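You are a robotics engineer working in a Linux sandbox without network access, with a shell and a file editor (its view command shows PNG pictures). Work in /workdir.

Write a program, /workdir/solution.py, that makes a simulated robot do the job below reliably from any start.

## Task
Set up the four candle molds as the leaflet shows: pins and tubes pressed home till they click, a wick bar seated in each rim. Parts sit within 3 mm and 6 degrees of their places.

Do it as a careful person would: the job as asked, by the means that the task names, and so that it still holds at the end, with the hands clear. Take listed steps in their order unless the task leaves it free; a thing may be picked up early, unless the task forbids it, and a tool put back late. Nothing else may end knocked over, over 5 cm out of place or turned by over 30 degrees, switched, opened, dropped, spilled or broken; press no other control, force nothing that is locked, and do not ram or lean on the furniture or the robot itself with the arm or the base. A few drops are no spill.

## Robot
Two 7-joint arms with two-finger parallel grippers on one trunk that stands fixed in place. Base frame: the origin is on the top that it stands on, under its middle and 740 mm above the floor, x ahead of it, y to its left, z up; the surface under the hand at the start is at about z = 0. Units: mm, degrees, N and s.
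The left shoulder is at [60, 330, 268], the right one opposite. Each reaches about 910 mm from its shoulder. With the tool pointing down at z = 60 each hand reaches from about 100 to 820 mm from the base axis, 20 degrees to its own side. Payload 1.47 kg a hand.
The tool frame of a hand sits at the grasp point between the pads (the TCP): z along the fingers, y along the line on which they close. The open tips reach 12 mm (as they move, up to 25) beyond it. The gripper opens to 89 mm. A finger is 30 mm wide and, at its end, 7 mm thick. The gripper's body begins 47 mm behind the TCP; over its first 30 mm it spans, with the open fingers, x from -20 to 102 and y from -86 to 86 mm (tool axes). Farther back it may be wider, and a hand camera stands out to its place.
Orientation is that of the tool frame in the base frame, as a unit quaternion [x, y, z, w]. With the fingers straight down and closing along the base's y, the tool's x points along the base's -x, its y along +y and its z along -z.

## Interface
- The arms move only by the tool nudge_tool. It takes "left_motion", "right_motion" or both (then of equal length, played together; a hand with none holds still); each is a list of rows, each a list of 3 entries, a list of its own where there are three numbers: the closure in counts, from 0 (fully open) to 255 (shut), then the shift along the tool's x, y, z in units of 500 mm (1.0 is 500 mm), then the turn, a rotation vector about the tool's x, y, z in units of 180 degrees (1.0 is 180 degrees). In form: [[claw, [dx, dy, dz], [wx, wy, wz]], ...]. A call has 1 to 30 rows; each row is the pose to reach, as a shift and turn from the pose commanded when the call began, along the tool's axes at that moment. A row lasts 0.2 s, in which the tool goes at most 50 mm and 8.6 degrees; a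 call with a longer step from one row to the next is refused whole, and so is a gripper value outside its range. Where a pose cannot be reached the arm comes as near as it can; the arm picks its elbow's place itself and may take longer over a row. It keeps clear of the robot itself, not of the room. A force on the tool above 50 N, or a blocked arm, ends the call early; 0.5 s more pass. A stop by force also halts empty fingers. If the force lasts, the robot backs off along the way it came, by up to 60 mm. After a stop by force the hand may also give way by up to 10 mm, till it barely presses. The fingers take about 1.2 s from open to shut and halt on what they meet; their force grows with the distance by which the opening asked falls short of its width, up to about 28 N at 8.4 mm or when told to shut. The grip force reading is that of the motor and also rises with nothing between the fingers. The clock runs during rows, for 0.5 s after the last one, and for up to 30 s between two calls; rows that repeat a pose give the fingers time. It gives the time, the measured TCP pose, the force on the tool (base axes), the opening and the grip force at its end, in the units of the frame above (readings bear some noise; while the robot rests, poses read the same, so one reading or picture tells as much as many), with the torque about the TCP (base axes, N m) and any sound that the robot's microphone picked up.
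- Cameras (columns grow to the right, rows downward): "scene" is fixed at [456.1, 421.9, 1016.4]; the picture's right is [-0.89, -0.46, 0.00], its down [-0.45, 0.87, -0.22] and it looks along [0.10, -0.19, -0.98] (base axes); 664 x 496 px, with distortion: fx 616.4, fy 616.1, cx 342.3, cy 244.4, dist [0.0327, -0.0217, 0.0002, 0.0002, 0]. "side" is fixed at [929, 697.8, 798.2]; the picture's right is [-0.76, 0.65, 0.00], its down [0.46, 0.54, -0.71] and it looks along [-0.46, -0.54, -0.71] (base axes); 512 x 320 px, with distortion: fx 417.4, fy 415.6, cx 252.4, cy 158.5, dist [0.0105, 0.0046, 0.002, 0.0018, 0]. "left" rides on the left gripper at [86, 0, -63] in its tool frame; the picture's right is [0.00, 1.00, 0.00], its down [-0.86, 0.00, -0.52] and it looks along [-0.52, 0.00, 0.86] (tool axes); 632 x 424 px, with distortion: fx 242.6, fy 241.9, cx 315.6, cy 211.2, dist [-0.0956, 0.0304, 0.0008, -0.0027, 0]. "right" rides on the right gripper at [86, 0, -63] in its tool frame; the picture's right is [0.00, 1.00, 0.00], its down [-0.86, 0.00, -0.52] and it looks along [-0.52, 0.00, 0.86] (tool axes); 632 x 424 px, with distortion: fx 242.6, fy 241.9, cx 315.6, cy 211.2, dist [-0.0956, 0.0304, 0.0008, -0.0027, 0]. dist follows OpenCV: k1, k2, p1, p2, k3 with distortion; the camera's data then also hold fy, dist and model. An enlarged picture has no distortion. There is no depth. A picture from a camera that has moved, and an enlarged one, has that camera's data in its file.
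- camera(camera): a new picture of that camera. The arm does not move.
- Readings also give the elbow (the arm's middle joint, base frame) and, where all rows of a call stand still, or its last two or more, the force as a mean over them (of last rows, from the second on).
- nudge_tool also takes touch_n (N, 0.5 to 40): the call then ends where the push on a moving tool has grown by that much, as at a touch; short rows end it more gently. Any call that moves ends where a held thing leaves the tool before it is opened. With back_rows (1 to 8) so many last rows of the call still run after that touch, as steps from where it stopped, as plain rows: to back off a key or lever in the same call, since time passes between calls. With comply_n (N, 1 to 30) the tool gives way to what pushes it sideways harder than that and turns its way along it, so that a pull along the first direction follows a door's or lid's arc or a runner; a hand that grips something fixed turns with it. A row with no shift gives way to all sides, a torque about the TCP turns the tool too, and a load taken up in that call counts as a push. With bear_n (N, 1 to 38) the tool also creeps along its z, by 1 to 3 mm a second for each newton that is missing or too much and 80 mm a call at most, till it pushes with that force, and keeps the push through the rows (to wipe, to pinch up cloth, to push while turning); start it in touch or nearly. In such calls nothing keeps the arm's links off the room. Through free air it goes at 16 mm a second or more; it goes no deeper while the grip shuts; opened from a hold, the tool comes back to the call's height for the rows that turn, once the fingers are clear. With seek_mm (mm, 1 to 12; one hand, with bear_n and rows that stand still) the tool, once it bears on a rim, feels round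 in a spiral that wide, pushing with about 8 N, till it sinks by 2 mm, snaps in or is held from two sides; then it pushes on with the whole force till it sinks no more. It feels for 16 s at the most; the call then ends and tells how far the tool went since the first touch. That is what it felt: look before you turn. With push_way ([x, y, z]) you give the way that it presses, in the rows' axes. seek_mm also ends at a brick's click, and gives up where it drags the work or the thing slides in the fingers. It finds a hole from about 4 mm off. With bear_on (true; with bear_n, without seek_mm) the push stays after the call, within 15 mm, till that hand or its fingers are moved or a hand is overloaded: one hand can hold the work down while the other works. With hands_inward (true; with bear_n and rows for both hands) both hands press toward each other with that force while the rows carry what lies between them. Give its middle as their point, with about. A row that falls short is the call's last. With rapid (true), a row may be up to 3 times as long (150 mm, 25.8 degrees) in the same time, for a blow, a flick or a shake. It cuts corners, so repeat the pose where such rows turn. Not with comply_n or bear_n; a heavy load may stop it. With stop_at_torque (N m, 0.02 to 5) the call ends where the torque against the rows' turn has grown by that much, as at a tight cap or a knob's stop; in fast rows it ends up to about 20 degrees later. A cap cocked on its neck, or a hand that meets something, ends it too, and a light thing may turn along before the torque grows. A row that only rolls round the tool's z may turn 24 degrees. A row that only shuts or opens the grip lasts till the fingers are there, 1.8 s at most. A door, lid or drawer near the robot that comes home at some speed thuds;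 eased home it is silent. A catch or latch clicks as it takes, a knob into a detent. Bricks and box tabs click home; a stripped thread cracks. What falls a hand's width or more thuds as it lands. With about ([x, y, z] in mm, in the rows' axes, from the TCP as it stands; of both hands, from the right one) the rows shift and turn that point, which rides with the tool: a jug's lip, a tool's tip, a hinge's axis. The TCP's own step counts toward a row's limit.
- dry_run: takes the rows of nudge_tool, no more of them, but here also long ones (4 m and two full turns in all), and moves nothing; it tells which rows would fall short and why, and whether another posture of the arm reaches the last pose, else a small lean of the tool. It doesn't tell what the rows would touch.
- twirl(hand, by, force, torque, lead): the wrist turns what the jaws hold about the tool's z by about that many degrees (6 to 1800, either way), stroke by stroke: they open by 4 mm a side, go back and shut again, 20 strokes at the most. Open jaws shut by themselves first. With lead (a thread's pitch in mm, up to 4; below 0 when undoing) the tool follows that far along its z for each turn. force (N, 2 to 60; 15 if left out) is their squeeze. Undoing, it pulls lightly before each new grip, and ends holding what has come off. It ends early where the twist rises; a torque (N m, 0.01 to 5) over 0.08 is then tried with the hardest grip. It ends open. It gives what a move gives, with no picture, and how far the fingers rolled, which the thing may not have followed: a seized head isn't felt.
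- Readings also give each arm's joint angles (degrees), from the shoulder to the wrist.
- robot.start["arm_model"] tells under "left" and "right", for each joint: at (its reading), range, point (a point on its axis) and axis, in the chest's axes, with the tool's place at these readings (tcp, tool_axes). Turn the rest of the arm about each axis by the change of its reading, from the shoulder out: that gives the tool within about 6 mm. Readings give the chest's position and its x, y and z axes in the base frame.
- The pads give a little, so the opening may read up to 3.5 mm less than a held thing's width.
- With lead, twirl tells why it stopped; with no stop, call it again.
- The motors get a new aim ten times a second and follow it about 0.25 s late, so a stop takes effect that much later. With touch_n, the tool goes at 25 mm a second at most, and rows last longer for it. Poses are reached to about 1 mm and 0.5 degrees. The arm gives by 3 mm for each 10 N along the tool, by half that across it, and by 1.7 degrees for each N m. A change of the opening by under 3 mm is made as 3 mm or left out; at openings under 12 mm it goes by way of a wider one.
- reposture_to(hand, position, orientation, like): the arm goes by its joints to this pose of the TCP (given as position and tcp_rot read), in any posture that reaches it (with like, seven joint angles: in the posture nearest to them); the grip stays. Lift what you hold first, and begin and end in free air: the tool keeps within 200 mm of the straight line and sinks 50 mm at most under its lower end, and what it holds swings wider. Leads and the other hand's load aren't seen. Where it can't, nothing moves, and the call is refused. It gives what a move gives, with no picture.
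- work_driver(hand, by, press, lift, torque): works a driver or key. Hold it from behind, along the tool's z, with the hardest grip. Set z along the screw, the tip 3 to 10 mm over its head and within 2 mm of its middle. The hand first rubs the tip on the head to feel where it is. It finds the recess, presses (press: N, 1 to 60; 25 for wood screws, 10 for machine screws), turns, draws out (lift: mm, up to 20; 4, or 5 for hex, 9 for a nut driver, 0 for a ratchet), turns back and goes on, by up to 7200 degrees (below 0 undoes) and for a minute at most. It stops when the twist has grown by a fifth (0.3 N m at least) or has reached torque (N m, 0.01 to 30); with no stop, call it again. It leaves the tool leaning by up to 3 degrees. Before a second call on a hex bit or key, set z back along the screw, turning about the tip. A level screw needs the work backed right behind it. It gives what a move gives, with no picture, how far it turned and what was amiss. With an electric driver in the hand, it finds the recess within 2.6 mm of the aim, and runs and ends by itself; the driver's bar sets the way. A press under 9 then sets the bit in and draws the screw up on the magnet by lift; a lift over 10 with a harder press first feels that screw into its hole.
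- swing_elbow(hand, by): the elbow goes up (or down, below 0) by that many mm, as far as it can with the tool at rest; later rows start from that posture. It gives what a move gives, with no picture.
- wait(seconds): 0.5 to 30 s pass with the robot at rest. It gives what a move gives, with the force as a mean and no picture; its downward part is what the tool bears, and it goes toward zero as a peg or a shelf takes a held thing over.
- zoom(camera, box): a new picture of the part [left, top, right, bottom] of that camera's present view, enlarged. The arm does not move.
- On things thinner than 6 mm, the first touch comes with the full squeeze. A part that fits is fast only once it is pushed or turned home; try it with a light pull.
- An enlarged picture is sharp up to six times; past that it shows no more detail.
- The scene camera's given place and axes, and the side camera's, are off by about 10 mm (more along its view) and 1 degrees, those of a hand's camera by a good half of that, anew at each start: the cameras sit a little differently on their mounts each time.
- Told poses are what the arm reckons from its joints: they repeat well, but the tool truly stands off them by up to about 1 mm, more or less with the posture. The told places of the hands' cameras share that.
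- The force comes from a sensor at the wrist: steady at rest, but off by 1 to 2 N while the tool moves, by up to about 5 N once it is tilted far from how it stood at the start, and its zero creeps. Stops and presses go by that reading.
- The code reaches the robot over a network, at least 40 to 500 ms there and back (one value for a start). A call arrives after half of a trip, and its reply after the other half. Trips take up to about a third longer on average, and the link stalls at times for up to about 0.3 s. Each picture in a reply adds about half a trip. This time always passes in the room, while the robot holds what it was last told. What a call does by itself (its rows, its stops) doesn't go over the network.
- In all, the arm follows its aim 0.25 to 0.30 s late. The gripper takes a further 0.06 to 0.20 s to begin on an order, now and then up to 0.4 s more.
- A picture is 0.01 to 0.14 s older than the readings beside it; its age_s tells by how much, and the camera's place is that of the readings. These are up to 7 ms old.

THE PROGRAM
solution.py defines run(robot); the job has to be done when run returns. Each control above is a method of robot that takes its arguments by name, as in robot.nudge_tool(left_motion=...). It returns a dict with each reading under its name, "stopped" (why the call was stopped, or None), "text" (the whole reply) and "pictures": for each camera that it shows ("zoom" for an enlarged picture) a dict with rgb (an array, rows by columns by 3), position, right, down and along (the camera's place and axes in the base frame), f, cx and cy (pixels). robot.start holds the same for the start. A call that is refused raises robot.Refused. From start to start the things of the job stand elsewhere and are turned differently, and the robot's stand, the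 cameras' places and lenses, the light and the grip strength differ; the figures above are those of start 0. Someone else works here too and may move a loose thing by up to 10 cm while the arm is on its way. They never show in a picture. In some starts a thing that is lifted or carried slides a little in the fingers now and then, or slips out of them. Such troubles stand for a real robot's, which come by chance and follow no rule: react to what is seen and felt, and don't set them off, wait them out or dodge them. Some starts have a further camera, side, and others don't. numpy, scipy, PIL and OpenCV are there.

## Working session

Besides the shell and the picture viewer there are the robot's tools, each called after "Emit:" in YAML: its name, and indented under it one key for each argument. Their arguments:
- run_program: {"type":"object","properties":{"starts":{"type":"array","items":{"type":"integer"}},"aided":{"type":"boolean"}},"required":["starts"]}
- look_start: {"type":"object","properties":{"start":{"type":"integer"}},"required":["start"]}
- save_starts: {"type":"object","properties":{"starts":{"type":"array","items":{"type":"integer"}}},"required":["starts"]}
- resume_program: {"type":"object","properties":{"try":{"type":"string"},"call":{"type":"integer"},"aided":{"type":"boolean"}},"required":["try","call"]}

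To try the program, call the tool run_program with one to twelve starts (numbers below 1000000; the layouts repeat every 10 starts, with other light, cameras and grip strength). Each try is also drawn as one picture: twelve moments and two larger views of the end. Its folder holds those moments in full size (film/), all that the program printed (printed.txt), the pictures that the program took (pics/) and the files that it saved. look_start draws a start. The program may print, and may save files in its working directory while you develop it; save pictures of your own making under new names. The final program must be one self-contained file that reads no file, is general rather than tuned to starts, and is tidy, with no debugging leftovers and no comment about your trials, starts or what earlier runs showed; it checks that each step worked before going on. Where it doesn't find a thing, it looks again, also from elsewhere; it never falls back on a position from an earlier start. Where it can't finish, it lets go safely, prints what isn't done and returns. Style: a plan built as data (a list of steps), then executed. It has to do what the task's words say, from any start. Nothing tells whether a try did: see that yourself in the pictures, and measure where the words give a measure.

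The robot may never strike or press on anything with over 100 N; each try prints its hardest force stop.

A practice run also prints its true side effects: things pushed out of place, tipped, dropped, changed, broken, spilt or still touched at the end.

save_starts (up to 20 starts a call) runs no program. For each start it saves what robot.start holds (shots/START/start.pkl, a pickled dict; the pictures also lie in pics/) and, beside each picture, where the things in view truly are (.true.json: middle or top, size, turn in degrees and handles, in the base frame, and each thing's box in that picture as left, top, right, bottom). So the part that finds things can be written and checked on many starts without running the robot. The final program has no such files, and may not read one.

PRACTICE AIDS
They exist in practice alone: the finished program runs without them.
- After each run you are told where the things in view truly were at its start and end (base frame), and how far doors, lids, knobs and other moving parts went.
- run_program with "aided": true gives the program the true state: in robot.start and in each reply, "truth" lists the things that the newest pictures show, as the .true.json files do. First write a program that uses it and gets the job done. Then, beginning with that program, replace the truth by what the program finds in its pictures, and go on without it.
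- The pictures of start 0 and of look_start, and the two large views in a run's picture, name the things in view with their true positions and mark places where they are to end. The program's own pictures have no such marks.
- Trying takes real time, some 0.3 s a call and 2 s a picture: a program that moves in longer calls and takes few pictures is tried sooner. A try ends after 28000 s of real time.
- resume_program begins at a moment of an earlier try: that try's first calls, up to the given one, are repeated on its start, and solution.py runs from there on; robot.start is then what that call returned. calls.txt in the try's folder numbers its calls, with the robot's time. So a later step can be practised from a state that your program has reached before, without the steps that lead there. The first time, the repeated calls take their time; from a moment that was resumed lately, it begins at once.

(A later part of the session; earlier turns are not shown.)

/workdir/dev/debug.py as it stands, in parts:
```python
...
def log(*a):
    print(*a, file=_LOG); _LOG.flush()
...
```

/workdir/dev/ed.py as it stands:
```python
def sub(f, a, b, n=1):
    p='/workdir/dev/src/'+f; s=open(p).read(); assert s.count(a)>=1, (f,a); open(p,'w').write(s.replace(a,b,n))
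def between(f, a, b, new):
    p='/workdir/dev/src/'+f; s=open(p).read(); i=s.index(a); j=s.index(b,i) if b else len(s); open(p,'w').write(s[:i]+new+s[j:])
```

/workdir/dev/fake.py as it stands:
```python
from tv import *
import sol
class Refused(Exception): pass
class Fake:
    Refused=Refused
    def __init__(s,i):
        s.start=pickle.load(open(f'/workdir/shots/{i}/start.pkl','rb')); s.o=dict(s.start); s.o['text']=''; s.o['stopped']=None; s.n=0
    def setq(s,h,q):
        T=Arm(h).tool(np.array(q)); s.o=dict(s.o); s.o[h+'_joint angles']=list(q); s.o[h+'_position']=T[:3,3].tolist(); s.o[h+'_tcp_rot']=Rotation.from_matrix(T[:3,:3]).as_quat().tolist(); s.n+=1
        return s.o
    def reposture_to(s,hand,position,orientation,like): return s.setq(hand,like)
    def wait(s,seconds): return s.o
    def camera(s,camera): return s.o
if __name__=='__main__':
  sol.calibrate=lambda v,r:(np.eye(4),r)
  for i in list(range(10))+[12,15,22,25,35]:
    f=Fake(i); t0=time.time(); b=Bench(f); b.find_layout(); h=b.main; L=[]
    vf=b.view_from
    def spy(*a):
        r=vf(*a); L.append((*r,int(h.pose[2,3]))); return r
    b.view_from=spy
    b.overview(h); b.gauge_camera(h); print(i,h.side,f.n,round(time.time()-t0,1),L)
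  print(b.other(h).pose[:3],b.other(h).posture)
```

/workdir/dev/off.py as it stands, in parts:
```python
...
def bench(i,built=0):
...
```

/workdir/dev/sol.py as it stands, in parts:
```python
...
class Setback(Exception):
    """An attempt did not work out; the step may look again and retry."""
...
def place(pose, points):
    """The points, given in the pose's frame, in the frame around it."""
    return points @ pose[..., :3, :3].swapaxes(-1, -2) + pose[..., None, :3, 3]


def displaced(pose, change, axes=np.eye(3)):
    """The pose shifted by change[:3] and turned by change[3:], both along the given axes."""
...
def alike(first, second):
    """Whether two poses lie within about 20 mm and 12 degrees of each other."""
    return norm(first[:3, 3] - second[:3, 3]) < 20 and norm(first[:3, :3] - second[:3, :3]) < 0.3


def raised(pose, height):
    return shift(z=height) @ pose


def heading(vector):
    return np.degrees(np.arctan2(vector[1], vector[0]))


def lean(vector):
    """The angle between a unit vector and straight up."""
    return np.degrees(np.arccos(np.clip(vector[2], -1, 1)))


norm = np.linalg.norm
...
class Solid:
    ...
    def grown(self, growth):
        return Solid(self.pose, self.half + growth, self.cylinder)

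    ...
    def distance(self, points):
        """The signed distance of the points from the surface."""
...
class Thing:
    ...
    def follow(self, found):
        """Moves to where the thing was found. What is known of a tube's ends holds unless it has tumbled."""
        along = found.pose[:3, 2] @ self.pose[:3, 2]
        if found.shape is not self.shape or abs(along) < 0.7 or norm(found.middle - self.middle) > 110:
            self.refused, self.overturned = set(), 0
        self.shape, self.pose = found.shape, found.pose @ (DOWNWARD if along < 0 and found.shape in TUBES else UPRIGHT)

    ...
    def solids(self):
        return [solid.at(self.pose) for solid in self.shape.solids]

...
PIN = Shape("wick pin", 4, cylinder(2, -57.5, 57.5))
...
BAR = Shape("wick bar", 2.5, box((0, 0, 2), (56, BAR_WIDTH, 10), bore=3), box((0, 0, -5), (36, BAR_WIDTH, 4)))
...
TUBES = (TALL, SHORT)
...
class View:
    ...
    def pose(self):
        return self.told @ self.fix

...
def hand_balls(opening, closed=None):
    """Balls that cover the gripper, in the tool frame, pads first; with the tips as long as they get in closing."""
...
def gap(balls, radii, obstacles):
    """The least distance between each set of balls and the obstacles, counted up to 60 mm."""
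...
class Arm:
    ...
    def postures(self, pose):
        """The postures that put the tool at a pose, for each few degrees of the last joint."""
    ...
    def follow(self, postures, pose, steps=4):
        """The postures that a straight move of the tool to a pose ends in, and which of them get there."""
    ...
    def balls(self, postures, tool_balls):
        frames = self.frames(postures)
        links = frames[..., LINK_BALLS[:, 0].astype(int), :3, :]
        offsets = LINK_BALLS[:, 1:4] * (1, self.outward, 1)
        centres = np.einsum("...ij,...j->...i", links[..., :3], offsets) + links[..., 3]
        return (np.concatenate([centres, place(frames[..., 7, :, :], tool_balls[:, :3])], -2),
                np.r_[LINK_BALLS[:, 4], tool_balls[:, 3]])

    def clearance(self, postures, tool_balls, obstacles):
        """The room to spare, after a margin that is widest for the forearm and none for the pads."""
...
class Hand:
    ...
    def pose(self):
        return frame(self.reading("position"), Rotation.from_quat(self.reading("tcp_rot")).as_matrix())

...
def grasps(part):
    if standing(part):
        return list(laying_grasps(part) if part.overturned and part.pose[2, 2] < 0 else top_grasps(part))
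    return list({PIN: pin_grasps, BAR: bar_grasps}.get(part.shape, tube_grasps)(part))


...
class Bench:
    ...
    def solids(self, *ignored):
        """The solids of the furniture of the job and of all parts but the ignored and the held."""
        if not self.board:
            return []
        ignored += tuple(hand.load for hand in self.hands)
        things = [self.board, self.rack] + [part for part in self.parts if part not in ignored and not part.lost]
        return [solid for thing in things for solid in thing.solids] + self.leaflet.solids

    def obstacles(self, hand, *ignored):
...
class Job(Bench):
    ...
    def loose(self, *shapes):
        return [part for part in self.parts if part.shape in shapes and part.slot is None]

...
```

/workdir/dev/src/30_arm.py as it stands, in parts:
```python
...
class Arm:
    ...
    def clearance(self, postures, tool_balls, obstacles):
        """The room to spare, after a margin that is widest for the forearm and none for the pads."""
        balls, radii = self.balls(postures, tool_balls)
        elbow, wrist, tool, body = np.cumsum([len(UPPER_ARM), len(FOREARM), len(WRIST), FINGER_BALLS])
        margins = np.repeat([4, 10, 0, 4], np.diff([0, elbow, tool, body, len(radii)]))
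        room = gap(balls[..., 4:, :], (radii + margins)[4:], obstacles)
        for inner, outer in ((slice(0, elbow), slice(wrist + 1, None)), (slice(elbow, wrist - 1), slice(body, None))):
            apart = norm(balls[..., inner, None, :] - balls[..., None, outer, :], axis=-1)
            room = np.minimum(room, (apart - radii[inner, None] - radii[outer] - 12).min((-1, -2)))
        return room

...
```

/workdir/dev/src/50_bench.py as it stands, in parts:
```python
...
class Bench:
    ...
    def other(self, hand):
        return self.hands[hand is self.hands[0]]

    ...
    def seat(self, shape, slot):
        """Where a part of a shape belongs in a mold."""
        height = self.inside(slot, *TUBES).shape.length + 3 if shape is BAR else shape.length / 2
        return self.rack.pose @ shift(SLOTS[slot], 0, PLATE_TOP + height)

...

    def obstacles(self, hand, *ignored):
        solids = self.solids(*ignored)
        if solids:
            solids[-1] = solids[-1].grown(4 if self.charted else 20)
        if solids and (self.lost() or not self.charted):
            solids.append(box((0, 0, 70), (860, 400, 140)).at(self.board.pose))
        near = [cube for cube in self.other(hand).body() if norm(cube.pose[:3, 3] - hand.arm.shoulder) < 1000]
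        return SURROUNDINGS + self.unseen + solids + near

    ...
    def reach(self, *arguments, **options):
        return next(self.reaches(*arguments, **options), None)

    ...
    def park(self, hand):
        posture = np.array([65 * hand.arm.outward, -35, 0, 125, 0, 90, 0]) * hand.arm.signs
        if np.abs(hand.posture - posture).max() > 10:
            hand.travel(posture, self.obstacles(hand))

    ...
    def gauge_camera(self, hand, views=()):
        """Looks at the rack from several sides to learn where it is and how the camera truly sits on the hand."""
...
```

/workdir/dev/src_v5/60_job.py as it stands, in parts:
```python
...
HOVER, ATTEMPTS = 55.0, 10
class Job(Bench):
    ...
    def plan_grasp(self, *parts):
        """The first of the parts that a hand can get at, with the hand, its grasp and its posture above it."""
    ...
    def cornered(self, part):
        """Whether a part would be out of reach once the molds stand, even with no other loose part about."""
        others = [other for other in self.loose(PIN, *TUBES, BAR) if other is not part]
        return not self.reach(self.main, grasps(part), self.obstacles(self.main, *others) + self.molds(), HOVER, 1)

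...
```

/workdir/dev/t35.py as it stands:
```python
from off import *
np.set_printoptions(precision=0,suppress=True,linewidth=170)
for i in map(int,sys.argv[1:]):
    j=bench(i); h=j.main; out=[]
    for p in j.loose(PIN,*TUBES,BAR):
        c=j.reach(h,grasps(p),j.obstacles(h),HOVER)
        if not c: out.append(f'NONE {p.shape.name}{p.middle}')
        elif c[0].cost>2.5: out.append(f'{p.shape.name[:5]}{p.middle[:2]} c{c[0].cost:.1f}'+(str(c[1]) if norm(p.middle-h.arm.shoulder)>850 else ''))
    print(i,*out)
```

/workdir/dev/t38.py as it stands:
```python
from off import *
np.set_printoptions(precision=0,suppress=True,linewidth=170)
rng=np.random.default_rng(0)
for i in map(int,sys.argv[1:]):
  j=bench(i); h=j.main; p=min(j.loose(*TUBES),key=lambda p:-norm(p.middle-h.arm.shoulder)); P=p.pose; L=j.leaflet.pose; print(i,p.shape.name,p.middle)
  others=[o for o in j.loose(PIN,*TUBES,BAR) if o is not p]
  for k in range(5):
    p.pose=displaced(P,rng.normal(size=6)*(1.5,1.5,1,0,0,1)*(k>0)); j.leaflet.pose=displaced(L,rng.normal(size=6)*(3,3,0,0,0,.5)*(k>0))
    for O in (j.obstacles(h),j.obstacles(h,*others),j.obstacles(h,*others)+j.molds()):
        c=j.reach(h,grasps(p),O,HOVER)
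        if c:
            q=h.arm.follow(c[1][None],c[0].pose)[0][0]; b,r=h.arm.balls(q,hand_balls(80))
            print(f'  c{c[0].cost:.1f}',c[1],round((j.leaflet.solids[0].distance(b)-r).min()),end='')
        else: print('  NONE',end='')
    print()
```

```bash
cd /workdir && cat dev/src/60_job.py
```

```text
# ---------------------------------------------------------------- the job

HOVER, ATTEMPTS = 55.0, 10


class Job(Bench):
    """The steps of the plan, and the moves that they are made of."""

    def loose(self, *shapes):
        return [part for part in self.parts if part.shape in shapes and part.slot is None]

    def plan_grasp(self, *parts):
        """The first of the parts that a hand can get at, with the hand, its grasp and its posture above it."""
        for hand, part in itertools.product((self.main, self.other(self.main)), parts):
            self.park(self.other(hand))
            options = [grasp._replace(cost=grasp.cost + sum(1.5 * alike(grasp.pose, miss) for miss in self.misses))
                       for grasp in grasps(part)]
            choice = self.reach(hand, options, self.obstacles(hand), HOVER)
            if choice:
                if not hand.calibrated:
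                    self.gauge_camera(hand)
                return part, hand, *choice
        raise Setback(f"the {parts[0].shape.name} is out of reach")

    def take(self, parts):
        """Picks up one of the parts, or else a neighbour that may be in the way; returns the hand that holds it."""
        try:
            part, hand, grasp, posture = self.plan_grasp(*parts)
        except Setback:
            apart = {other: norm(other.middle - parts[0].middle) for other in self.loose(*TUBES, BAR)}
            near = [other for other in sorted(apart, key=apart.get) if apart[other] < 160 and other not in parts]
            if not near:
                raise
            part, hand, grasp, posture = self.plan_grasp(*near)
        self.latest = part
        for looks in range(4):
            log('grasp', show(part), 'cost', round(grasp.cost, 1), 'tilt', round(lean(-grasp.pose[:3, 2])), 'open', grasp.opening, grasp.widths, grasp.direct, posture.round())
            if looks and alike(hand.pose, raised(grasp.pose, HOVER)) and np.abs(posture - hand.posture).max() < 40:
                break
            self.go(hand, posture)
            if looks < 3:
                hand.set_opening(grasp.opening)
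                self.locate(hand, part)
                part, hand, grasp, posture = self.plan_grasp(part)
        hand.set_opening(grasp.opening)
        hand.move(raised(grasp.pose, HOVER))
        if not hand.feel(raised(grasp.pose, 8), 4):
            hand.feel(raised(grasp.pose, -5 if part.shape is PIN and not standing(part) else 0), 3, 3)
        if hand.pose[2, 3] < grasp.pose[2, 3] + 3:
            hand.set_opening(0)
        if not grasp.widths[0] < hand.opening < grasp.widths[1]:
            self.misses.append(grasp.pose)
            hand.set_opening(grasp.opening)
            hand.move(raised(hand.pose, HOVER))
            part.lost = True
            raise Setback(f"the fingers did not get round the {part.shape.name}")
        hand.load, hand.grasp, hand.grip = part, grasp, inverse(hand.pose) @ grasp.pose @ grasp.grip
        hand.grip[1, 3] = grasp.grip[1, 3]
        hand.move(raised(hand.pose, max(HOVER, self.way_up(hand))), 12)
        return hand

    def free_spots(self, part):
        """Places on the board with room for a hand, each with its cost."""
        spots = Patch((), self.board.pose @ shift(y=-10), (330, 105)).grid(MAT_TOP, 15).reshape(-1, 3)
        solids = self.solids()[1:] + self.molds()
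        room, headroom = (np.min([solid.distance(spots + (0, 0, z)) for solid in solids], 0) for z in (5, 60))
        lying = [tube.middle for tube in self.loose(*TUBES) if tube is not part and not standing(tube)]
        cost = (norm(spots - part.middle, axis=1) / 300 + np.maximum(np.maximum(50 - room, 62 - headroom), 0) / 10
                + np.maximum(np.abs(norm(spots - self.main.arm.shoulder * (1, 1, 0), axis=1) - 480) - 100, 0) / 40
                + np.maximum(place(inverse(self.board.pose), spots)[:, 1] - 40, 0) / 40
                + sum(np.maximum(200 - norm(spots - middle, axis=1), 0) / 100 for middle in lying))
        order = [i for i in np.argsort(cost) if room[i] > 36]
        return [(spots[i], cost[i]) for i in order[:6] + order[6:120:6]]

    def handy(self, part, pose):
        """Whether the main hand could take a part from a pose by one of its best grasps, even once the molds stand."""
        there = copy(part)
        there.pose = pose
        options = grasps(there)
        least = min(grasp.cost for grasp in options)
        return self.reach(self.main, [grasp for grasp in options if grasp.cost < least + 2],
                          SURROUNDINGS + self.solids() + self.molds() + there.solids, HOVER, 1)

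    def put_down(self, hand):
        """Puts the held part on a free place of the board, in the attitude that its grasp allows."""
        part, grasp = hand.load, hand.grasp
        opening = min(hand.opening + 18, 88)
        balls = hand_balls(opening, hand.opening)

        def tool_pose(spot):
            below, hand_below = hang(part.shape, hand.grip, grasp.attitude, balls)
            return raised(spot, max(below, hand_below + 1.5)) @ grasp.attitude @ inverse(hand.grip)

        options = []
        for (point, cost), yaw in itertools.product(self.free_spots(part), range(0, 360, 20)):
            spot = frame(point) @ turn("z", yaw)
            pose = tool_pose(spot)
            options.append((cost + norm(difference(hand.pose, pose)[3:]) / 150, pose, balls, spot))
        choices = self.reaches(hand, options, self.obstacles(hand), HOVER - 10, 15)
        first = next(choices, None)
        if not first:
            raise Setback(f"no place for the {part.shape.name}")
        choice = next((choice for choice in itertools.chain([first], itertools.islice(choices, 60))
                       if self.handy(part, choice[0][1] @ hand.grip)), first)
        log('put', choice[0][3][:3, 3], 'cost', round(choice[0][0], 1), choice[1].round())
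        self.go(hand, choice[1])
        if part.shape is not PIN:
            hand.gauge_load(hand.look(part.corners))
        pose = tool_pose(choice[0][3])
        hand.move(raised(pose, 35))
        if not hand.feel(raised(pose, 4), 4):
            hand.feel(raised(pose, -12), 3, 2)
        log('down at', round(hand.pose[2, 3] - pose[2, 3], 1))
        hand.release(opening)
        hand.move(raised(hand.pose, HOVER))
        self.locate(hand, part)

    def cornered(self, part):
        """Whether a part would be out of reach once the molds stand, even with no other loose part about."""
        others = [other for other in self.loose(PIN, *TUBES, BAR) if other is not part]
        return not self.reach(self.main, grasps(part), self.obstacles(self.main, *others) + self.molds(), HOVER, 1)

    def clear(self):
        """Moves the tubes and bars that the growing molds would cut off."""
        for _ in range(8):
            for hand in self.hands:
                if hand.load:
                    self.put_down(hand)
            self.park(self.other(self.main))
            cornered = [part for part in self.loose(*TUBES, BAR) if self.cornered(part)]
            log('cornered', [show(part) for part in cornered])
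            if not cornered:
                return
            self.take(cornered)
        raise Setback("some parts stay hard to reach")

    def ready(self, shape, slot):
        """Gets a part of a shape into the main hand, held so that it can go into a mold."""
        for _ in range(12):
            hand = next((hand for hand in self.hands if hand.load), None)
            if hand is self.main and hand.load.shape is shape and hand.grasp.direct:
                return hand
            if hand:
                self.put_down(hand)
            elif self.loose(shape):
                goal = self.seat(shape, slot)[:3, 3]
                self.take(sorted(self.loose(shape), key=lambda part: (part is not self.latest, norm(part.middle - goal))))
            else:
                for tube in self.loose(*TUBES):
                    tube.lost = True
                raise Setback(f"no {shape.name} is left")
        raise Setback(f"no good hold on a {shape.name}")

    def fill(self, shape, slots):
        """Puts a part into the first empty one of those molds that takes it.

        A tube that catches on no base is stood on its other end and tried again.
        """
        empty = [slot for slot in slots if not self.inside(slot, shape)]
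        for _ in range(12 if empty else 0):
            hand = self.ready(shape, empty[0])
            part = hand.load
            slot = next((slot for slot in empty if slot not in part.refused), None)
            if slot is None:
                part.refused.clear()
                if shape in TUBES:
                    part.overturned += 1
                    hand.grip, hand.grasp = hand.grip @ DOWNWARD, upside_down(hand.grasp)
            elif self.insert(hand, slot):
                return
            else:
                part.refused.add(slot)
                self.lift_clear(hand)
        if empty:
            raise Setback(f"no mold takes the {shape.name}")

    def insert(self, hand, slot):
        """Brings the held part into a mold and tells whether it sits there."""
        part, shape, clicks = hand.load, hand.load.shape, self.link.clicks
        seat = self.seat(shape, slot)
        entry = (BASE_TOP if shape is PIN else PIN_TOP) - min(solid.at(seat).bottom for solid in shape.solids)
        opening = {PIN: 20, BAR: 30}.get(shape, 60)
        balls, options = hand_balls(opening, hand.opening), []
        for yaw in range(0, 360, 180 if shape is BAR else 15):
            pose = seat @ turn("z", yaw) @ inverse(hand.grip)
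            options.append((norm(difference(hand.pose, pose)[3:]) / 150, pose, balls, seat @ turn("z", yaw)))
        choice = self.reach(hand, options, self.obstacles(hand), entry + 24, 12)
        if not choice:
            self.put_down(hand)
            raise Setback(f"the {shape.name} cannot be brought into its mold as it is held")
        log('fill', shape.name, slot, choice[1].round())
        self.go(hand, choice[1])
        seat = self.sight(hand, slot, choice[0][3], entry) if lean(-hand.pose[:3, 2]) < 45 else choice[0][3]
        if not self.lower(hand, seat, entry) and part.overturned < 2 and self.link.clicks == clicks:
            return False
        if shape is PIN and self.link.clicks == clicks:
            hand.feel(raised(hand.pose, -16), 18, 2)
            log('gripped press', self.link.clicks - clicks, difference(seat @ inverse(hand.grip), hand.pose))
            if self.link.clicks == clicks:
                self.lower(hand, seat, entry)
        hand.release(opening)
        part.pose = seat
        if shape is not BAR and self.link.clicks == clicks and not self.press(hand, part):
            return False
        part.slot = slot
        self.lift_clear(hand)
        if shape is BAR:
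            self.check_bars([part], [hand.look(part.corners, 20)])
        log('FILLED', show(part))
        return True

    def sight(self, hand, slot, seat, entry):
        """Sees the held part and its mold in one picture; corrects the grip and returns the corrected seat."""
        shape, foot = hand.load.shape, self.rack.pose @ shift(SLOTS[slot])
        if shape is BAR:
            tube = self.inside(slot, *TUBES).shape
            mold = Thing(Shape("mold", 3, cylinder(TUBE_RADIUS, tube.length + 9, tube.length + PLATE_TOP, bore=20),
                               cylinder(2, tube.length + PLATE_TOP, PIN_TOP)), foot)
        else:
            mold = Thing(BASE, foot)
        for _ in range(3):
            pose = seat @ inverse(hand.grip)
            back = frame({PIN: -30, BAR: -38}.get(shape, -8) * pose[:3, 0] * (1, 1, 0))
            hand.move(back @ raised(pose, entry + (10 if shape is PIN else 24)))
            held = place(hand.load.pose, CORNERS * (22, 9, 12) - (0, 0, 45)) if shape is PIN else hand.load.corners
            view = hand.look(np.vstack([mold.corners, held]))
            hand.gauge_load(view)
            if norm(difference(pose, seat @ inverse(hand.grip))) < 6:
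                break
        covers = [solid.at(view.tool @ hand.grip).grown(1) for solid in shape.solids]
        found, score = fit(mold.shape, foot, [view], [2.5, 2.5, 0.3, 0, 0, 0], covers)
        log('mold', (found - foot)[:3, 3], round(score, 2))
        if score < 0.3:
            self.charted = False
            raise Setback("the mold is not where it was")
        return shift(*(found - foot)[:2, 3]) @ seat

    def lower(self, hand, seat, entry):
        """Lowers the held part into its seat; where it lands on an edge, tries the places around.

        Tells whether it is worth pressing: a tube whose catch has taken rests a little above the plate.
        """
        shape, pose = hand.load.shape, seat @ inverse(hand.grip)
        hand.move(raised(pose, entry + 10))
        start, stride = entry + 5 if shape is BAR else 17, 3.0 if shape is PIN else 1.3
        floor = -np.inf
        if shape in TUBES:
            beside = pose @ shift(y=8)
            if hand.feel(raised(beside, start)) or not hand.feel(raised(beside, 6), 3, 2):
                raise Setback("the tube does not find its base")
            floor = hand.pose[2, 3] - (BASE_TOP - PLATE_TOP)
            hand.move(raised(hand.pose, 5))
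        for x, y in [(0, 0), (1, 0), (-1, 0), (0, 1), (0, -1), (2, 0), (-2, 0), (1, 1), (-1, 1), (1, -1), (-1, -1)]:
            aim = frame(stride * (x * np.cross(pose[:3, 1], (0, 0, -1)) + y * pose[:3, 1])) @ pose
            hand.settle(raised(aim, start))
            hand.feel(raised(aim, -12 if shape is PIN else -5), 6 if shape is PIN else 3, 2)
            height = hand.pose[2, 3] - pose[2, 3]
            log('lowered', x, y, round(height, 1), 'above floor', round(hand.pose[2, 3] - floor, 1), 'torque', hand.reading('wrist_torque').round(3).tolist())
            if height < (2.5 if shape is BAR else 6):
                return hand.pose[2, 3] > floor + 0.7
            hand.move(raised(hand.pose, start - height))
        raise Setback(f"the {shape.name} does not go into its place")

    def press(self, hand, part):
        """Presses on the top of a pin or tube with the fingertips, harder and harder; tells whether it clicked."""
        shape, clicks = part.shape, self.link.clicks
        opening = 0 if shape is PIN else 34
        top = shift(*part.middle) @ shift(z=shape.length / 2 + fingertip(opening) + 1.5)
        if lean(-hand.pose[:3, 2]) > 12:
            self.lift_clear(hand)
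            options = [(0, raised(top, 8) @ turn("z", yaw) @ DOWNWARD, hand.tool_balls()) for yaw in range(0, 360, 30)]
            choice = self.reach(hand, options, self.obstacles(hand), 25, 12)
            if not choice:
                raise Setback(f"no room to press the {shape.name}")
            self.go(hand, choice[1])
        pose = top @ turn("z", heading(-hand.pose[:3, 0])) @ DOWNWARD
        hand.move(raised(hand.pose, pose[2, 3] + 8 - hand.pose[2, 3]))
        hand.set_opening(opening)
        hand.settle(raised(pose, 6), 0.6)
        if not hand.feel(raised(pose, -5), 3, 2) or hand.pose[2, 3] > pose[2, 3] + 4:
            part.lost = True
            raise Setback(f"the {shape.name} does not stand in its place")
        log('touch', round(hand.pose[2, 3] - pose[2, 3], 1))
        for force in (12, 17, 22, 26, 30, 34, 38):
            if self.link.clicks == clicks and hand.pose[2, 3] > pose[2, 3] - 9:
                hand.bear(force)
                log('  bear', force, difference(pose, hand.pose)[:3], hand.reading('wrist_force'), hand.opening, self.link.clicks - clicks)
        hand.bear(1)
        hand.move(raised(hand.pose, 6))
        return self.link.clicks > clicks

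    def check_bars(self, bars, views):
        """Raises unless the views show those bars flat on their rims and along the rack."""
        for bar in bars:
            pose, score = fit(BAR, bar.pose, views, [2, 2, 0.5, 2, 2, 4], self.solids(bar))
            error = difference(bar.pose, pose)
            log('check', show(bar), error, round(score, 2))
            if score < LIKELY or norm(error[:3]) > 3.5 or norm(error[3:5]) > 6 or abs(error[5]) > 4:
                bar.slot, bar.lost = None, True
        if self.lost():
            raise Setback("a wick bar does not sit in its rim")

    def review(self):
        """Looks over the finished molds; a bar that has left its place is set again."""
        for slot in range(4):
            self.fill(BAR, (slot,))
        views = self.views_of(self.main, self.rack.middle + (0, 0, 100), 190, (5, 30))
        self.check_bars([part for part in self.parts if part.shape is BAR], views)

    def way_up(self, hand):
        """How far a hand has to rise to be clear of everything."""
        balls, obstacles = hand.tool_balls(), [solid for solid in self.obstacles(hand) if solid.top < 200]
        return next((height for height in range(0, 190, 10)
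                     if gap(place(raised(hand.pose, height), balls[:, :3]), balls[:, 3], obstacles) > 15), 0)

    def lift_clear(self, hand):
        height = self.way_up(hand)
        if height:
            hand.move(raised(hand.pose, height), 15)

    def recover(self):
        """Gets the hands clear and finds again whatever is not where it was."""
        for hand in self.hands:
            self.lift_clear(hand)
        if not self.charted:
            self.survey()
        self.search()

    def perform(self, action, arguments):
        """Does a step of the plan, with new attempts after setbacks; returns the last setback if none works out."""
        for attempt in range(ATTEMPTS):
            try:
                log('=== STEP', action.__name__, [getattr(a, 'name', a) for a in arguments], attempt, 'call', _STATE['n'])
                if attempt:
                    self.recover()
                return action(self, *arguments)
            except Setback as setback:
                log('!!! SETBACK', setback)
                reason = setback
        return reason

    def withdraw(self):
        """Sets down what is still held and takes the hands away from the work."""
        for hand in self.hands:
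            with suppress(Setback):
                if hand.load:
                    self.put_down(hand)
            with suppress(Setback):
                if hand.load:
                    hand.feel(raised(hand.pose, -hand.pose[2, 3]), 3)
                    hand.release(min(hand.opening + 15, 88))
                self.lift_clear(hand)
                self.park(hand)
```

```bash
cd /workdir && cat dev/ed.py dev/build.sh dev/lg.sh dev/t39.py && diff <(cat dev/src_v5/45_grasps.py) dev/src/45_grasps.py; diff dev/src_v5/30_arm.py dev/src/30_arm.py; ls runs | tail -30
```

```text
def sub(f, a, b, n=1):
    p='/workdir/dev/src/'+f; s=open(p).read(); assert s.count(a)>=1, (f,a); open(p,'w').write(s.replace(a,b,n))
def between(f, a, b, new):
    p='/workdir/dev/src/'+f; s=open(p).read(); i=s.index(a); j=s.index(b,i) if b else len(s); open(p,'w').write(s[:i]+new+s[j:])
cd /workdir; cat dev/src/*.py > dev/sol.py; cat dev/sol.py dev/debug.py > solution.py
grep -v '^  \.' /workdir/runs/$1/log.txt | grep -v -E "${2:-^(claim|grasp|put|board)}" | sed -e 's/  */ /g' | cut -c1-${3:-150}
from off import *
np.set_printoptions(precision=0,suppress=True,linewidth=170)
j=bench(5); h=j.main; p=min(j.loose(*TUBES),key=lambda p:-norm(p.middle-h.arm.shoulder)); print(p.middle,heading(p.pose[:3,2]))
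others=[o for o in j.loose(PIN,*TUBES,BAR) if o is not p]; O=j.obstacles(h,*others); L=j.leaflet.solids[0]
print(h.arm.swing(h.posture,O))
O=[s for s in O if s.half[0]<200 or s.half[0]>230]
res=[]; level=frame(p.middle,level_axes(p))
for end,skew,tilt,back,up in itertools.product((90,270),(0,7,-7),range(36,81,4),(10,17,24,31,35),(0,5,10)):
    way=turn('y',tilt)@DOWNWARD@shift(z=-back)@shift(x=up); pose=level@turn('z',end+skew)@way; balls=hand_balls(86,60)
    if gap(place(pose,balls[:,:3]),balls[:,3],O)<1: continue
    Q=h.arm.postures(pose)
    if not len(Q): continue
    Q=Q[h.arm.clearance(Q,balls,O)>1]
    if not len(Q): continue
    b,r=h.arm.balls(Q,balls); d=L.distance(b)-r; k=d.min(1).argmax()
    res.append((d[k].min(),int(d[k].argmin()),(end,skew,tilt,back,up),pose[:3,3],Q[k]))
res.sort(key=lambda e:-e[0]); print(len(res))
for e in res[:90:4]: print(round(e[0],1),*e[1:])
59c59
<                 (90, 270), (0, 7, -7), range(-44, 69, 4), (10, 14, 18), (86, 76)):
---
>                 (90, 270), (0, 7, -7), range(-44, 69, 4), (10, 17, 24, 31), (86, 76)):
61c61
<             yield Grasp(4 + abs(skew) / 7 + abs(tilt - 30) / 40 + (back - 10) ** 2 / 20 + (opening < 80) / 2,
---
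>             yield Grasp(4 + abs(skew) / 7 + abs(tilt - 30) / 40 + (back - 10) / 7 + (opening < 80) / 2,
11,17c11,19
< LINK_BALLS = np.array([
<     (0, 0, 0, -205, 60), (0, 0, 0, -135, 58), (0, 0, 0, -65, 60), (0, 0, 5, 0, 58),
<     (1, 0, -45, 0, 56), (1, 0, -84, 0, 52), (1, 0, -86, 60, 46), (1, 0, -75, 115, 46), (1, 0, -10, 145, 52),
<     (2, 0, 0, 195, 48), (2, 25, -10, 245, 44), (2, 52.5, -10, 293, 50),
<     (3, 0, 30, 0, 48), (3, 0, 68, 0, 46), (3, -35, 68, 45, 44), (3, -65, 62, 90, 44), (3, -77.5, 5, 105, 48),
<     (4, 0, 0, -170, 46), (4, 0, 30, -110, 34), (4, 0, 58, -55, 34), (4, 0, 55, 0, 42),
<     (5, 0, -5, 0, 44), (5, -40, 0, 0, 44), (5, -76, 0, -20, 46), (5, -76, 0, 30, 44), (5, -76, 0, 85, 46)])
---
> UPPER_ARM = [(0, 0, 0, -205, 60), (0, 0, 0, -135, 58), (0, 0, 0, -65, 60), (0, 0, 5, 0, 58),
>              (1, 0, -45, 0, 56), (1, 0, -84, 0, 52), (1, 0, -86, 60, 46), (1, 0, -75, 115, 46),
>              (1, 0, 0, 55, 60), (1, 0, 0, 100, 60), (1, 0, 0, 145, 60),
>              (2, 0, 0, 195, 58), (2, 25, -5, 245, 54), (2, 52.5, -10, 293, 54)]
> FOREARM = [(3, 0, 30, 0, 48), (3, 0, 68, 0, 46), (3, -35, 68, 45, 44), (3, -65, 62, 90, 44), (3, -38, 0, 52, 48),
>            (3, -77.5, 5, 105, 48), (4, 0, 0, -170, 46), (4, 0, 15, -115, 46)]
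> WRIST = [(4, 0, 0, -60, 44), (4, 0, 58, -55, 34), (4, 0, 55, 0, 42),
>          (5, 0, -5, 0, 44), (5, -40, 0, 0, 44), (5, -76, 0, -20, 46), (5, -76, 0, 30, 44), (5, -76, 0, 85, 46)]
> LINK_BALLS = np.array(UPPER_ARM + FOREARM + WRIST)
147,148c149,150
<         links = len(LINK_BALLS)
<         margins = np.repeat([4, 10, 0, 4], [12, links - 12, FINGER_BALLS, len(tool_balls) - FINGER_BALLS])
---
>         elbow, wrist, tool, body = np.cumsum([len(UPPER_ARM), len(FOREARM), len(WRIST), FINGER_BALLS])
>         margins = np.repeat([4, 10, 0, 4], np.diff([0, elbow, tool, body, len(radii)]))
150c152
<         for inner, outer in ((slice(0, 12), slice(19, None)), (slice(12, 19), slice(links + FINGER_BALLS, None))):
---
>         for inner, outer in ((slice(0, elbow), slice(wrist + 1, None)), (slice(elbow, wrist - 1), slice(body, None))):
027_start48
027_start49
028_start42
028_start44
028_start45
028_start49
028_start50
028_start53
029_start51
029_start52
029_start53
029_start56
029_start57
029_start58
030_start56
030_start58
031_start54
031_start55
031_start58
031_start59
031_start60
031_start61
031_start62
031_start63
031_start64
031_start65
031_start67
031_start68
032_start65
033_start65
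```

```bash
cd /workdir && sh dev/build.sh; cd dev && time python3 t38.py 5 7 6 4
```

```text
5 short tube [ 915. -365.   31.]
  NONE  c8.8 [ 37.  95. -85.  69. 144.  42. -63.] 10  NONE
  NONE  c8.8 [ 38. 105. -97.  72. 151.  47. -55.] 13  NONE
  NONE  NONE  NONE
  NONE  c8.8 [ 36.  94. -84.  69. 144.  43. -66.] 11  NONE
  NONE  NONE  NONE
7 short tube [ 930. -372.   31.]
  c5.8 [ 17.  81. -44.  46. -13.  15.  68.] 13  c5.8 [ 19.  82. -47.  46.  -6.  15.  64.] 15  c6.8 [ 16.  78. -35.  43. -31.  27.  82.] 19
  c6.7 [ 19.  80. -46.  47.   4.  17.  52.] 19  c5.8 [ 21.  84. -53.  48.  -6.  10.  70.] 12  c6.8 [ 18.  78. -40.  44. -23.  24.  78.] 17
  c5.8 [ 19.  80. -44.  45. -16.  22.  75.] 18  c5.8 [ 19.  80. -44.  45. -16.  22.  75.] 18  c5.8 [ 17.  79. -39.  44. -25.  23.  78.] 15
  c6.5 [ 15.  78. -38.  44.   0.  22.  50.] 18  c5.8 [ 15.  79. -39.  46. -22.  15.  72.] 14  c6.7 [ 17.  79. -39.  42. -14.  27.  69.] 20
  c5.8 [ 17.  80. -40.  43. -24.  25.  79.] 18  c5.8 [ 17.  80. -40.  43. -24.  25.  79.] 18  c5.7 [ 13.  77. -33.  45. -21.  19.  66.] 15
6 short tube [902. 149.  31.]
  c0.9 [ -4.  75.  30.  45.  18.  25. -63.] 211  c0.9 [ -4.  75.  30.  45.  18.  25. -63.] 211  c0.9 [ -4.  75.  30.  45.  18.  25. -63.] 211
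  c0.9 [ -3.  74.  28.  46.  20.  24. -63.] 211  c0.9 [ -3.  74.  28.  46.  20.  24. -63.] 211  c0.9 [ -3.  74.  28.  46.  20.  24. -63.] 211
  c0.9 [ -3.  75.  28.  45.  21.  24. -63.] 211  c0.9 [ -3.  75.  28.  45.  21.  24. -63.] 211  c0.9 [ -3.  75.  28.  45.  21.  24. -63.] 211
  c0.9 [ -4.  76.  30.  44.  18.  25. -63.] 214  c0.9 [ -4.  76.  30.  44.  18.  25. -63.] 214  c0.9 [ -4.  76.  30.  44.  18.  25. -63.] 214
  c0.9 [ -3.  76.  28.  43.  21.  26. -63.] 213  c0.9 [ -3.  76.  28.  43.  21.  26. -63.] 213  c0.9 [ -3.  76.  28.  43.  21.  26. -63.] 213
4 tall tube [ 793. -336.   28.]
  c0.5 [ -3.  51.  -9.  71.  50.  52. -92.] 25  c0.0 [   0.   52.  -16.   74.   68.   55. -104.] 26  c0.0 [   0.   52.  -16.   74.   68.   55. -104.] 26
  c0.5 [ -2.  51. -11.  71.  52.  52. -92.] 23  c0.0 [   2.   52.  -19.   74.   70.   56. -104.] 25  c0.0 [   2.   52.  -19.   74.   70.   56. -104.] 25
  c0.5 [  2.  53. -18.  69.  58.  57. -95.] 22  c0.0 [  -1.   52.  -16.   72.   67.   57. -104.] 20  c0.0 [  -1.   52.  -16.   72.   67.   57. -104.] 20
  c0.5 [ -0.  51. -12.  73.  53.  51. -92.] 24  c0.0 [   2.   51.  -19.   75.   70.   55. -104.] 25  c0.0 [   2.   51.  -19.   75.   70.   55. -104.] 25
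  c0.5 [ -5.  51.  -5.  70.  47.  52. -92.] 23  c0.0 [  -2.   52.  -13.   73.   65.   56. -104.] 25  c0.0 [  -2.   52.  -13.   73.   65.   56. -104.] 25
real	0m57.280s
user	0m57.276s
sys	0m0.092s
```

```bash
cd /workdir/dev && python3 - <<'E'
from ed import *
sub('30_arm.py','''"""The room to spare, after a margin that is widest for the forearm and none for the pads."""''','''"""The room to spare, after a margin that is widest for the forearm and none for the pads."""''')
sub('30_arm.py','np.repeat([4, 10, 0, 4]','np.repeat([1, 10, 0, 4]')
sub('45_grasps.py','(10, 17, 24, 31)','(10, 18, 26, 33)')
E
sh build.sh; time python3 t38.py 5
```

```text
5 short tube [ 915. -365.   31.]
  NONE  c8.0 [ 35.  95. -84.  67. 143.  40. -63.] 7  NONE
  c8.1 [ -6.  61.   6.  63.  23.  15. -36.] 7  c7.6 [ -6.  61.   6.  63.  23.  15. -36.] 7  NONE
  NONE  c9.0 [ 36.  92. -81.  69. 142.  40. -66.] 9  NONE
  c8.6 [ -7.  61.   7.  64.   9.  13. -20.] 7  c8.0 [ 35.  93. -83.  67. 143.  42. -66.] 8  NONE
  NONE  NONE  NONE
real	0m38.146s
user	0m38.253s
sys	0m0.076s
```

```bash
cd /workdir/dev && cat > t41.py <<'E'
from off import *
np.set_printoptions(precision=0,suppress=True,linewidth=170)
rng=np.random.default_rng(0)
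j=bench(5); h=j.main; p=min(j.loose(*TUBES),key=lambda p:-norm(p.middle-h.arm.shoulder)); P=p.pose; L=j.leaflet.pose
others=[o for o in j.loose(PIN,*TUBES,BAR) if o is not p]
print([ (o.shape.name,o.middle) for o in others if norm(o.middle-p.middle)<200], 'rack',j.rack.middle,heading(j.rack.pose[:3,0]),'leaflet',L[:3,3],heading(L[:3,0]))
for k in range(5):
    p.pose=displaced(P,rng.normal(size=6)*(1.5,1.5,1,0,0,1)*(k>0)); j.leaflet.pose=displaced(L,rng.normal(size=6)*(3,3,0,0,0,.5)*(k>0))
    if k not in (0,4): continue
    print(k,p.middle,j.leaflet.middle)
    for name,O in (('all',j.obstacles(h)),('alone',j.obstacles(h,*others))):
      res=[]
      for g in grasps(p):
        if gap(place(g.pose,g.balls[:,:3]),g.balls[:,3],O)<1: continue
        Q=h.arm.postures(g.pose)
        if not len(Q): continue
        r=h.arm.clearance(Q,g.balls,O); Q2,ok=h.arm.follow(Q,raised(g.pose,55),4); r2=np.where(ok,h.arm.clearance(Q2,g.balls,O),-99)
        m=np.minimum(r,r2); a=m.argmax(); b,rad=h.arm.balls(Q[a],g.balls); d=np.array([s.distance(b)-rad for s in O])[:,4:]
        s,bi=np.unravel_index(d.argmin(),d.shape); dl=j.leaflet.solids[0].distance(b)-rad
        res.append((m[a],r[a],r2[a],r.max(),g.cost,round(lean(-g.pose[:3,2])),Q[a],int(dl.argmin()),dl.min()))
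      res.sort(key=lambda e:-e[0]); print(' ',name,len(res))
      for e in res[:16:2]: print('   ',*[round(x,1) if np.ndim(x)==0 else x for x in e])
E
python3 t41.py
```

```text
[('short tube', array([ 857., -451.,   31.]))] rack [ 602. -317.    0.] -45.000000000000014 leaflet [ 377. -446.    0.] -48.00000000000001
0 [ 915. -365.   31.] [ 377. -446.    0.]
  all 162
    0.5 0.5 15.9 0.5 9.2 48 [ -7.  67.   8.  64.  13.   1. -24.] 10 5.7
    0.4 0.4 15.4 0.4 10.6 44 [ -7.  68.   7.  61.   5.   8. 165.] 10 5.4
    0.4 0.4 15.4 0.4 9.1 44 [ -7.  68.   7.  61.   5.   8. -15.] 10 5.4
    -0.6 -0.6 14.4 -0.6 8.2 48 [ -6.  68.   8.  60.  39.   8. -54.] 10 4.4
    -0.9 -0.9 14.1 -0.9 9.6 44 [ -7.  68.   8.  58.  24.  13. 141.] 10 4.1
    -0.9 -0.9 14.1 -0.9 8.1 44 [ -7.  68.   8.  58.  24.  13. -39.] 10 4.1
    -2.6 -2.6 12.5 -2.6 10.5 40 [ -6.  69.   6.  56.   2.  16. 168.] 10 2.4
    -2.6 -2.6 12.5 -2.6 9.0 40 [ -6.  69.   6.  56.   2.  16. -12.] 10 2.4
  alone 274
    7.8 7.8 12.2 7.8 9.0 60 [ 36. 106. -91.  66. 154.  41. -60.] 10 12.8
    5.0 5.0 8.6 5.0 8.9 56 [ 34. 106. -94.  65. 148.  44. -54.] 10 10.0
    4.5 4.5 11.7 4.5 9.1 64 [ 34.  93. -73.  64. 153.  33. -81.] 10 10.3
    3.6 3.6 8.2 3.6 8.0 60 [ 34. 108. -95.  63. 155.  41. -57.] 10 8.6
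    3.1 3.1 8.7 3.1 8.1 64 [ 34. 101. -84.  67. 161.  46. -78.] 10 8.5
    2.4 2.4 10.7 2.4 9.2 68 [ 33.  91. -68.  65. 161.  32. -93.] 10 9.1
    2.3 2.3 5.7 2.3 8.0 60 [ 33. 107. -94.  67. 160.  50. -66.] 10 7.3
    1.0 1.0 3.8 1.0 8.8 52 [ 33. 106. -97.  63. 144.  48. -48.] 10 6.0
4 [ 918. -363.   31.] [ 373. -445.    0.]
  all 165
    -1.1 -1.1 13.6 -1.1 8.7 48 [ -7.  68.   9.  63.  12.   2. -24.] 10 3.9
    -2.0 -2.0 13.1 -2.0 8.6 44 [ -7.  68.   8.  59.   3.   9. -15.] 10 3.5
    -2.0 -2.0 13.1 -2.0 10.1 44 [ -7.  68.   8.  59.   3.   9. 165.] 10 3.5
    -2.9 -2.9 11.8 -2.9 7.7 48 [ -6.  69.   8.  58.  39.   9. -54.] 10 2.1
    -3.1 -3.1 12.3 -3.1 8.8 52 [ -6.  69.  12.  63.  32.  -3. -45.] 10 1.9
    -3.5 -3.5 11.5 -3.5 7.6 44 [ -7.  69.   8.  56.  23.  14. -39.] 10 1.8
    -3.5 -3.5 11.5 -3.5 9.1 44 [ -7.  69.   8.  56.  23.  14. 141.] 10 1.8
    -3.5 -3.5 11.6 -3.5 7.8 52 [ -6.  69.  10.  58.  56.   6. -72.] 10 1.5
  alone 266
    2.6 2.6 6.6 2.6 9.0 60 [ 35. 109. -96.  65. 156.  43. -57.] 10 7.7
    1.0 1.0 8.2 1.0 9.1 64 [ 34.  96. -76.  64. 155.  35. -78.] 10 6.7
    -0.3 -0.3 3.4 -0.3 8.9 56 [ 34. 106. -94.  64. 148.  45. -54.] 10 4.7
    -0.4 -0.4 7.7 -0.4 9.2 68 [ 33.  93. -71.  64. 162.  33. -90.] 10 5.9
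    -1.1 -1.1 13.6 -1.1 8.7 48 [ -7.  68.   9.  63.  12.   2. -24.] 10 3.9
    -1.2 -1.2 3.5 -1.2 8.1 64 [ 33. 104. -88.  66. 163.  47. -75.] 10 3.8
    -1.8 -1.8 2.9 -1.8 8.0 60 [ 33. 108. -95.  62. 155.  41. -57.] 10 3.3
    -2.0 -2.0 13.1 -2.0 8.6 44 [ -7.  68.   8.  59.   3.   9. -15.] 10 3.5
```

```bash
cd /workdir/dev && python3 - <<'E'
from ed import *
sub('50_bench.py','''    def obstacles(self, hand, *ignored):
        solids = self.solids(*ignored)
        if solids:
            solids[-1] = solids[-1].grown(4 if self.charted else 20)''','''    def obstacles(self, hand, *ignored, spare=6):
        """What a hand has to keep clear of; spare is the room that is left around the leaflet."""
        solids = self.solids(*ignored)
        if solids:
            solids[-1] = solids[-1].grown(spare if self.charted else 20)''')
between('60_job.py','    def plan_grasp(','        self.latest = part','''    def plan_grasp(self, *groups):
        """The first part of those groups that a hand can get at, with the hand, its grasp and its posture above it.

        The arm passes closer to the leaflet only where there is no other way.
        """
        for spare, parts, hand in itertools.product((6, 3, 0, -3), groups, (self.main, self.other(self.main))):
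            for part in (part for part in parts if norm(part.middle - hand.arm.shoulder) < 980):
                self.park(self.other(hand))
                options = [grasp._replace(cost=grasp.cost + 1.5 * sum(alike(grasp.pose, miss) for miss in self.misses))
                           for grasp in grasps(part)]
                choice = self.reach(hand, options, self.obstacles(hand, spare=spare), HOVER)
                if choice:
                    if spare < 6: log('tight', spare)
                    if not hand.calibrated:
                        self.gauge_camera(hand)
                    return part, hand, *choice
        raise Setback(f"the {groups[0][0].shape.name} is out of reach")

    def take(self, parts):
        """Picks up one of the parts, or else a neighbour that may be in the way; returns the hand that holds it."""
        apart = {other: norm(other.middle - parts[0].middle) for other in self.loose(*TUBES, BAR)}
        near = [other for other in sorted(apart, key=apart.get) if apart[other] < 160 and other not in parts]
        part, hand, grasp, posture = self.plan_grasp(parts, near)
''')
sub('60_job.py','self.plan_grasp(part)','self.plan_grasp([part])')
sub('60_job.py','''                goal = self.seat(shape, slot)[:3, 3]
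                self.take(sorted(self.loose(shape), key=lambda part: (part is not self.latest, norm(part.middle - goal))))''','''                way = {part: norm(part.middle - self.seat(shape, slot)[:3, 3]) for part in self.loose(shape)}
                self.take(sorted(way, key=lambda part: (part is not self.latest, way[part])))''')
E
sh build.sh; cat > t42.py <<'E'
from off import *
import time
np.set_printoptions(precision=0,suppress=True,linewidth=170)
rng=np.random.default_rng(0)
sol.log=lambda *a:print('   ',*a,end=' ')
for i in map(int,sys.argv[1:]):
  j=bench(i); h=j.main; p=min(j.loose(*TUBES),key=lambda p:-norm(p.middle-h.arm.shoulder)); P=p.pose; L=j.leaflet.pose; print(i,p.shape.name,p.middle)
  print('cornered',[(o.shape.name,o.middle) for o in j.loose(*TUBES,BAR) if j.cornered(o)])
  near=[o for o in j.loose(*TUBES,BAR) if o is not p and norm(o.middle-p.middle)<160]
  for k in range(8):
    p.pose=displaced(P,rng.normal(size=6)*(1.5,1.5,1,0,0,1)*(k>0)); j.leaflet.pose=displaced(L,rng.normal(size=6)*(3,3,0,0,0,.5)*(k>0))
    parts=j.parts; j.parts=[o for o in parts if o not in near]; t=time.time()
    try:
        _,_,g,q=j.plan_grasp([p]); q2=h.arm.follow(q[None],g.pose)[0][0]; b,r=h.arm.balls(q2,hand_balls(80))
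        print(f'  c{g.cost:.1f}',q,round((j.leaflet.solids[0].distance(b)-r).min()),round(time.time()-t,1))
    except Setback as e: print(e)
    j.parts=parts
E
python3 t42.py 5 7
```

```text
5 short tube [ 915. -365.   31.]
cornered [('short tube', array([ 915., -365.,   31.]))]
  c9.1 [ 36.  88. -74.  69. 147.  36. -77.] 10 3.2
  c8.6 [ -7.  60.   6.  65.   5.  11. -14.] 8 3.0
    tight 3   c9.0 [ 36.  92. -81.  69. 142.  40. -66.] 9 5.8
  c9.0 [ 37.  94. -84.  70. 144.  43. -66.] 12 2.9
    tight 0   c7.7 [ -6.  62.   7.  63.  33.  12. -48.] 3 8.9
  c8.7 [ -5.  60.   5.  67.  18.   5. -25.] 8 3.0
    tight 3   c7.7 [ -4.  61.   3.  62.  42.  13. -53.] 6 6.1
  c9.1 [ 38.  92. -80.  71. 150.  41. -74.] 9 3.6
7 short tube [ 930. -372.   31.]
cornered []
  c5.8 [ 19.  82. -47.  46.  -6.  15.  64.] 15 0.9
  c5.9 [ 18.  79. -41.  43. -22.  25.  78.] 22 0.9
  c6.8 [ 15.  77. -35.  45. -18.  20.  66.] 18 1.0
  c5.8 [ 20.  84. -51.  47.   5.  14.  57.] 16 0.9
  c5.8 [ 19.  83. -49.  47.  -1.  13.  61.] 13 1.0
  c5.8 [ 20.  84. -51.  45.   2.  16.  60.] 10 1.0
  c5.8 [ 18.  82. -48.  46. -19.  13.  77.] 12 1.0
  c5.8 [ 21.  84. -52.  47.   6.  14.  57.] 13 0.9
```

```bash
cd /workdir/dev && python3 t35.py 0 1 2 3 4 5 6 7 8 9; cat debug.py t32.py
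```

```text
0 wick [247. 325.] c2.8 wick [410. 373.] c3.5 wick [283. 155.] c5.3
1 wick [257. -24.] c4.3 tall [ 711. -565.] c2.9
2 short[ 573. -495.] c3.3
3 wick [385. -98.] c4.3 wick [ 344. -196.] c4.3
4
5 short[ 857. -451.] c4.0 NONE short tube[ 915. -365.   31.]
6 wick [249. 144.] c5.1 wick [152. 247.] c5.8
7 wick [ 346. -197.] c2.8 short[ 930. -372.] c5.8[ 17.  81. -44.  46. -13.  15.  68.] tall [ 761. -575.] c6.0
8
9 wick [346.  -1.] c5.1 wick [ 518. -323.] c5.4


# ---------------------------------------------------------------- debugging (not in the final program)
import pickle, time as _time, traceback
np.set_printoptions(precision=1, suppress=True, linewidth=200)
_LOG = open('log.txt', 'w'); _SHOTS = []; _STATE = {'n': 0, 'truth': {}, 't0': _time.time()}
def log(*a):
    print(*a, file=_LOG); _LOG.flush()
_call = Link.call
def _logged(self, control, **k):
    _STATE['n'] += 1; n = _STATE['n']
    try:
        o = _call(self, control, **k)
    except self.robot.Refused as e:
        log(n, control, 'REFUSED', str(e)[:200], np.array(k.get('like', []))); raise
    h = k.get('hand') or ('left' if 'left_motion' in k else 'right' if 'right_motion' in k else None)
    if h:
        ex = [l[:70] for l in o['text'].split('\n') if not l.startswith(('left_', 'right_', 'chest', 't:', 'truth', 'stops so')) and 'joints allow' not in l]
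        dq = ('dq %.0f' % np.abs(np.subtract(o[h + '_joint angles'], k['like'])).max(), np.round(k['like']).astype(int)) if 'like' in k else ()
        log('  .', n, control[:5], h[0], k.get('touch_n', ''), o[h + '_position'], 'F', o[h + '_wrist_force'], 'w', o[h + '_gripper_width'], *dq, *ex)
    if o.get('pictures'):
        _SHOTS.append(dict(n=n, picture=list(o['pictures'].values())[0], camera=k.get('camera'), truth=o.get('truth'), state={a: b for a, b in self.readings.items() if a not in ('pictures', 'text', 'arm_model')}))
        log('  .', n, control, k, 'shot', len(_SHOTS) - 1)
        if o.get('truth'): _STATE['truth'] = o['truth']
    return o
Link.call = _logged
_look = Hand.look
def _look2(self, *a, **k):
    v = _look(self, *a, **k); _SHOTS[-1].update(fix=self.fix, mount=self.mount, opening=self.opening, load=self.load and (self.load.shape.name, self.grip)); v.shot = len(_SHOTS) - 1
    return v
Hand.look = _look2
def true_of(thing):
    T = [t for t in _STATE['truth'] if thing.shape.name.split()[0] in t['name'] and thing.shape.name.split()[-1] in t['name']]
    if not T: return ''
    t = min(T, key=lambda t: norm(t['centre'] - thing.middle)); return f"T{t['centre']} y{t['yaw']} t{t['tilt']}"
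def show(thing):
    a = thing.pose[:3, 0 if thing.shape not in (PIN, TALL, SHORT) else 2]
    return f"{thing.shape.name} {thing.middle} y{heading(a):.1f} t{lean(thing.pose[:3, 2]):.1f} {true_of(thing)}"
_run = run
def run(robot):
    try:
        _run(robot)
    except Exception:
        log(traceback.format_exc()); raise
    finally:
        log('real', round(_time.time() - _STATE['t0']), 'cpu', round(_time.process_time()), 'calls', _STATE['n'], 'shots', len(_SHOTS))
        for s in _SHOTS: s['picture'] = dict(s['picture'], rgb=cv2.imencode('.png', s['picture']['rgb'])[1])
        pickle.dump(_SHOTS, open('shots.pkl', 'wb'))
from tv import *
for run in sys.argv[1:]:
    S=pickle.load(open(f'/workdir/runs/{run}/shots.pkl','rb')); last=None; print(run, layout_of(run)[2].middle, round(heading(layout_of(run)[2].pose[:3,0]),1))
    for s in S:
        t=[t for t in s['truth'] or [] if 'leaflet' in t['name']]
        if t:
            c=(t[0]['centre'],t[0]['yaw'])
            if c!=last: print('   call',s['n'],c,'prev seen at',prev if last else None)
            last=c; prev=s['n']
```

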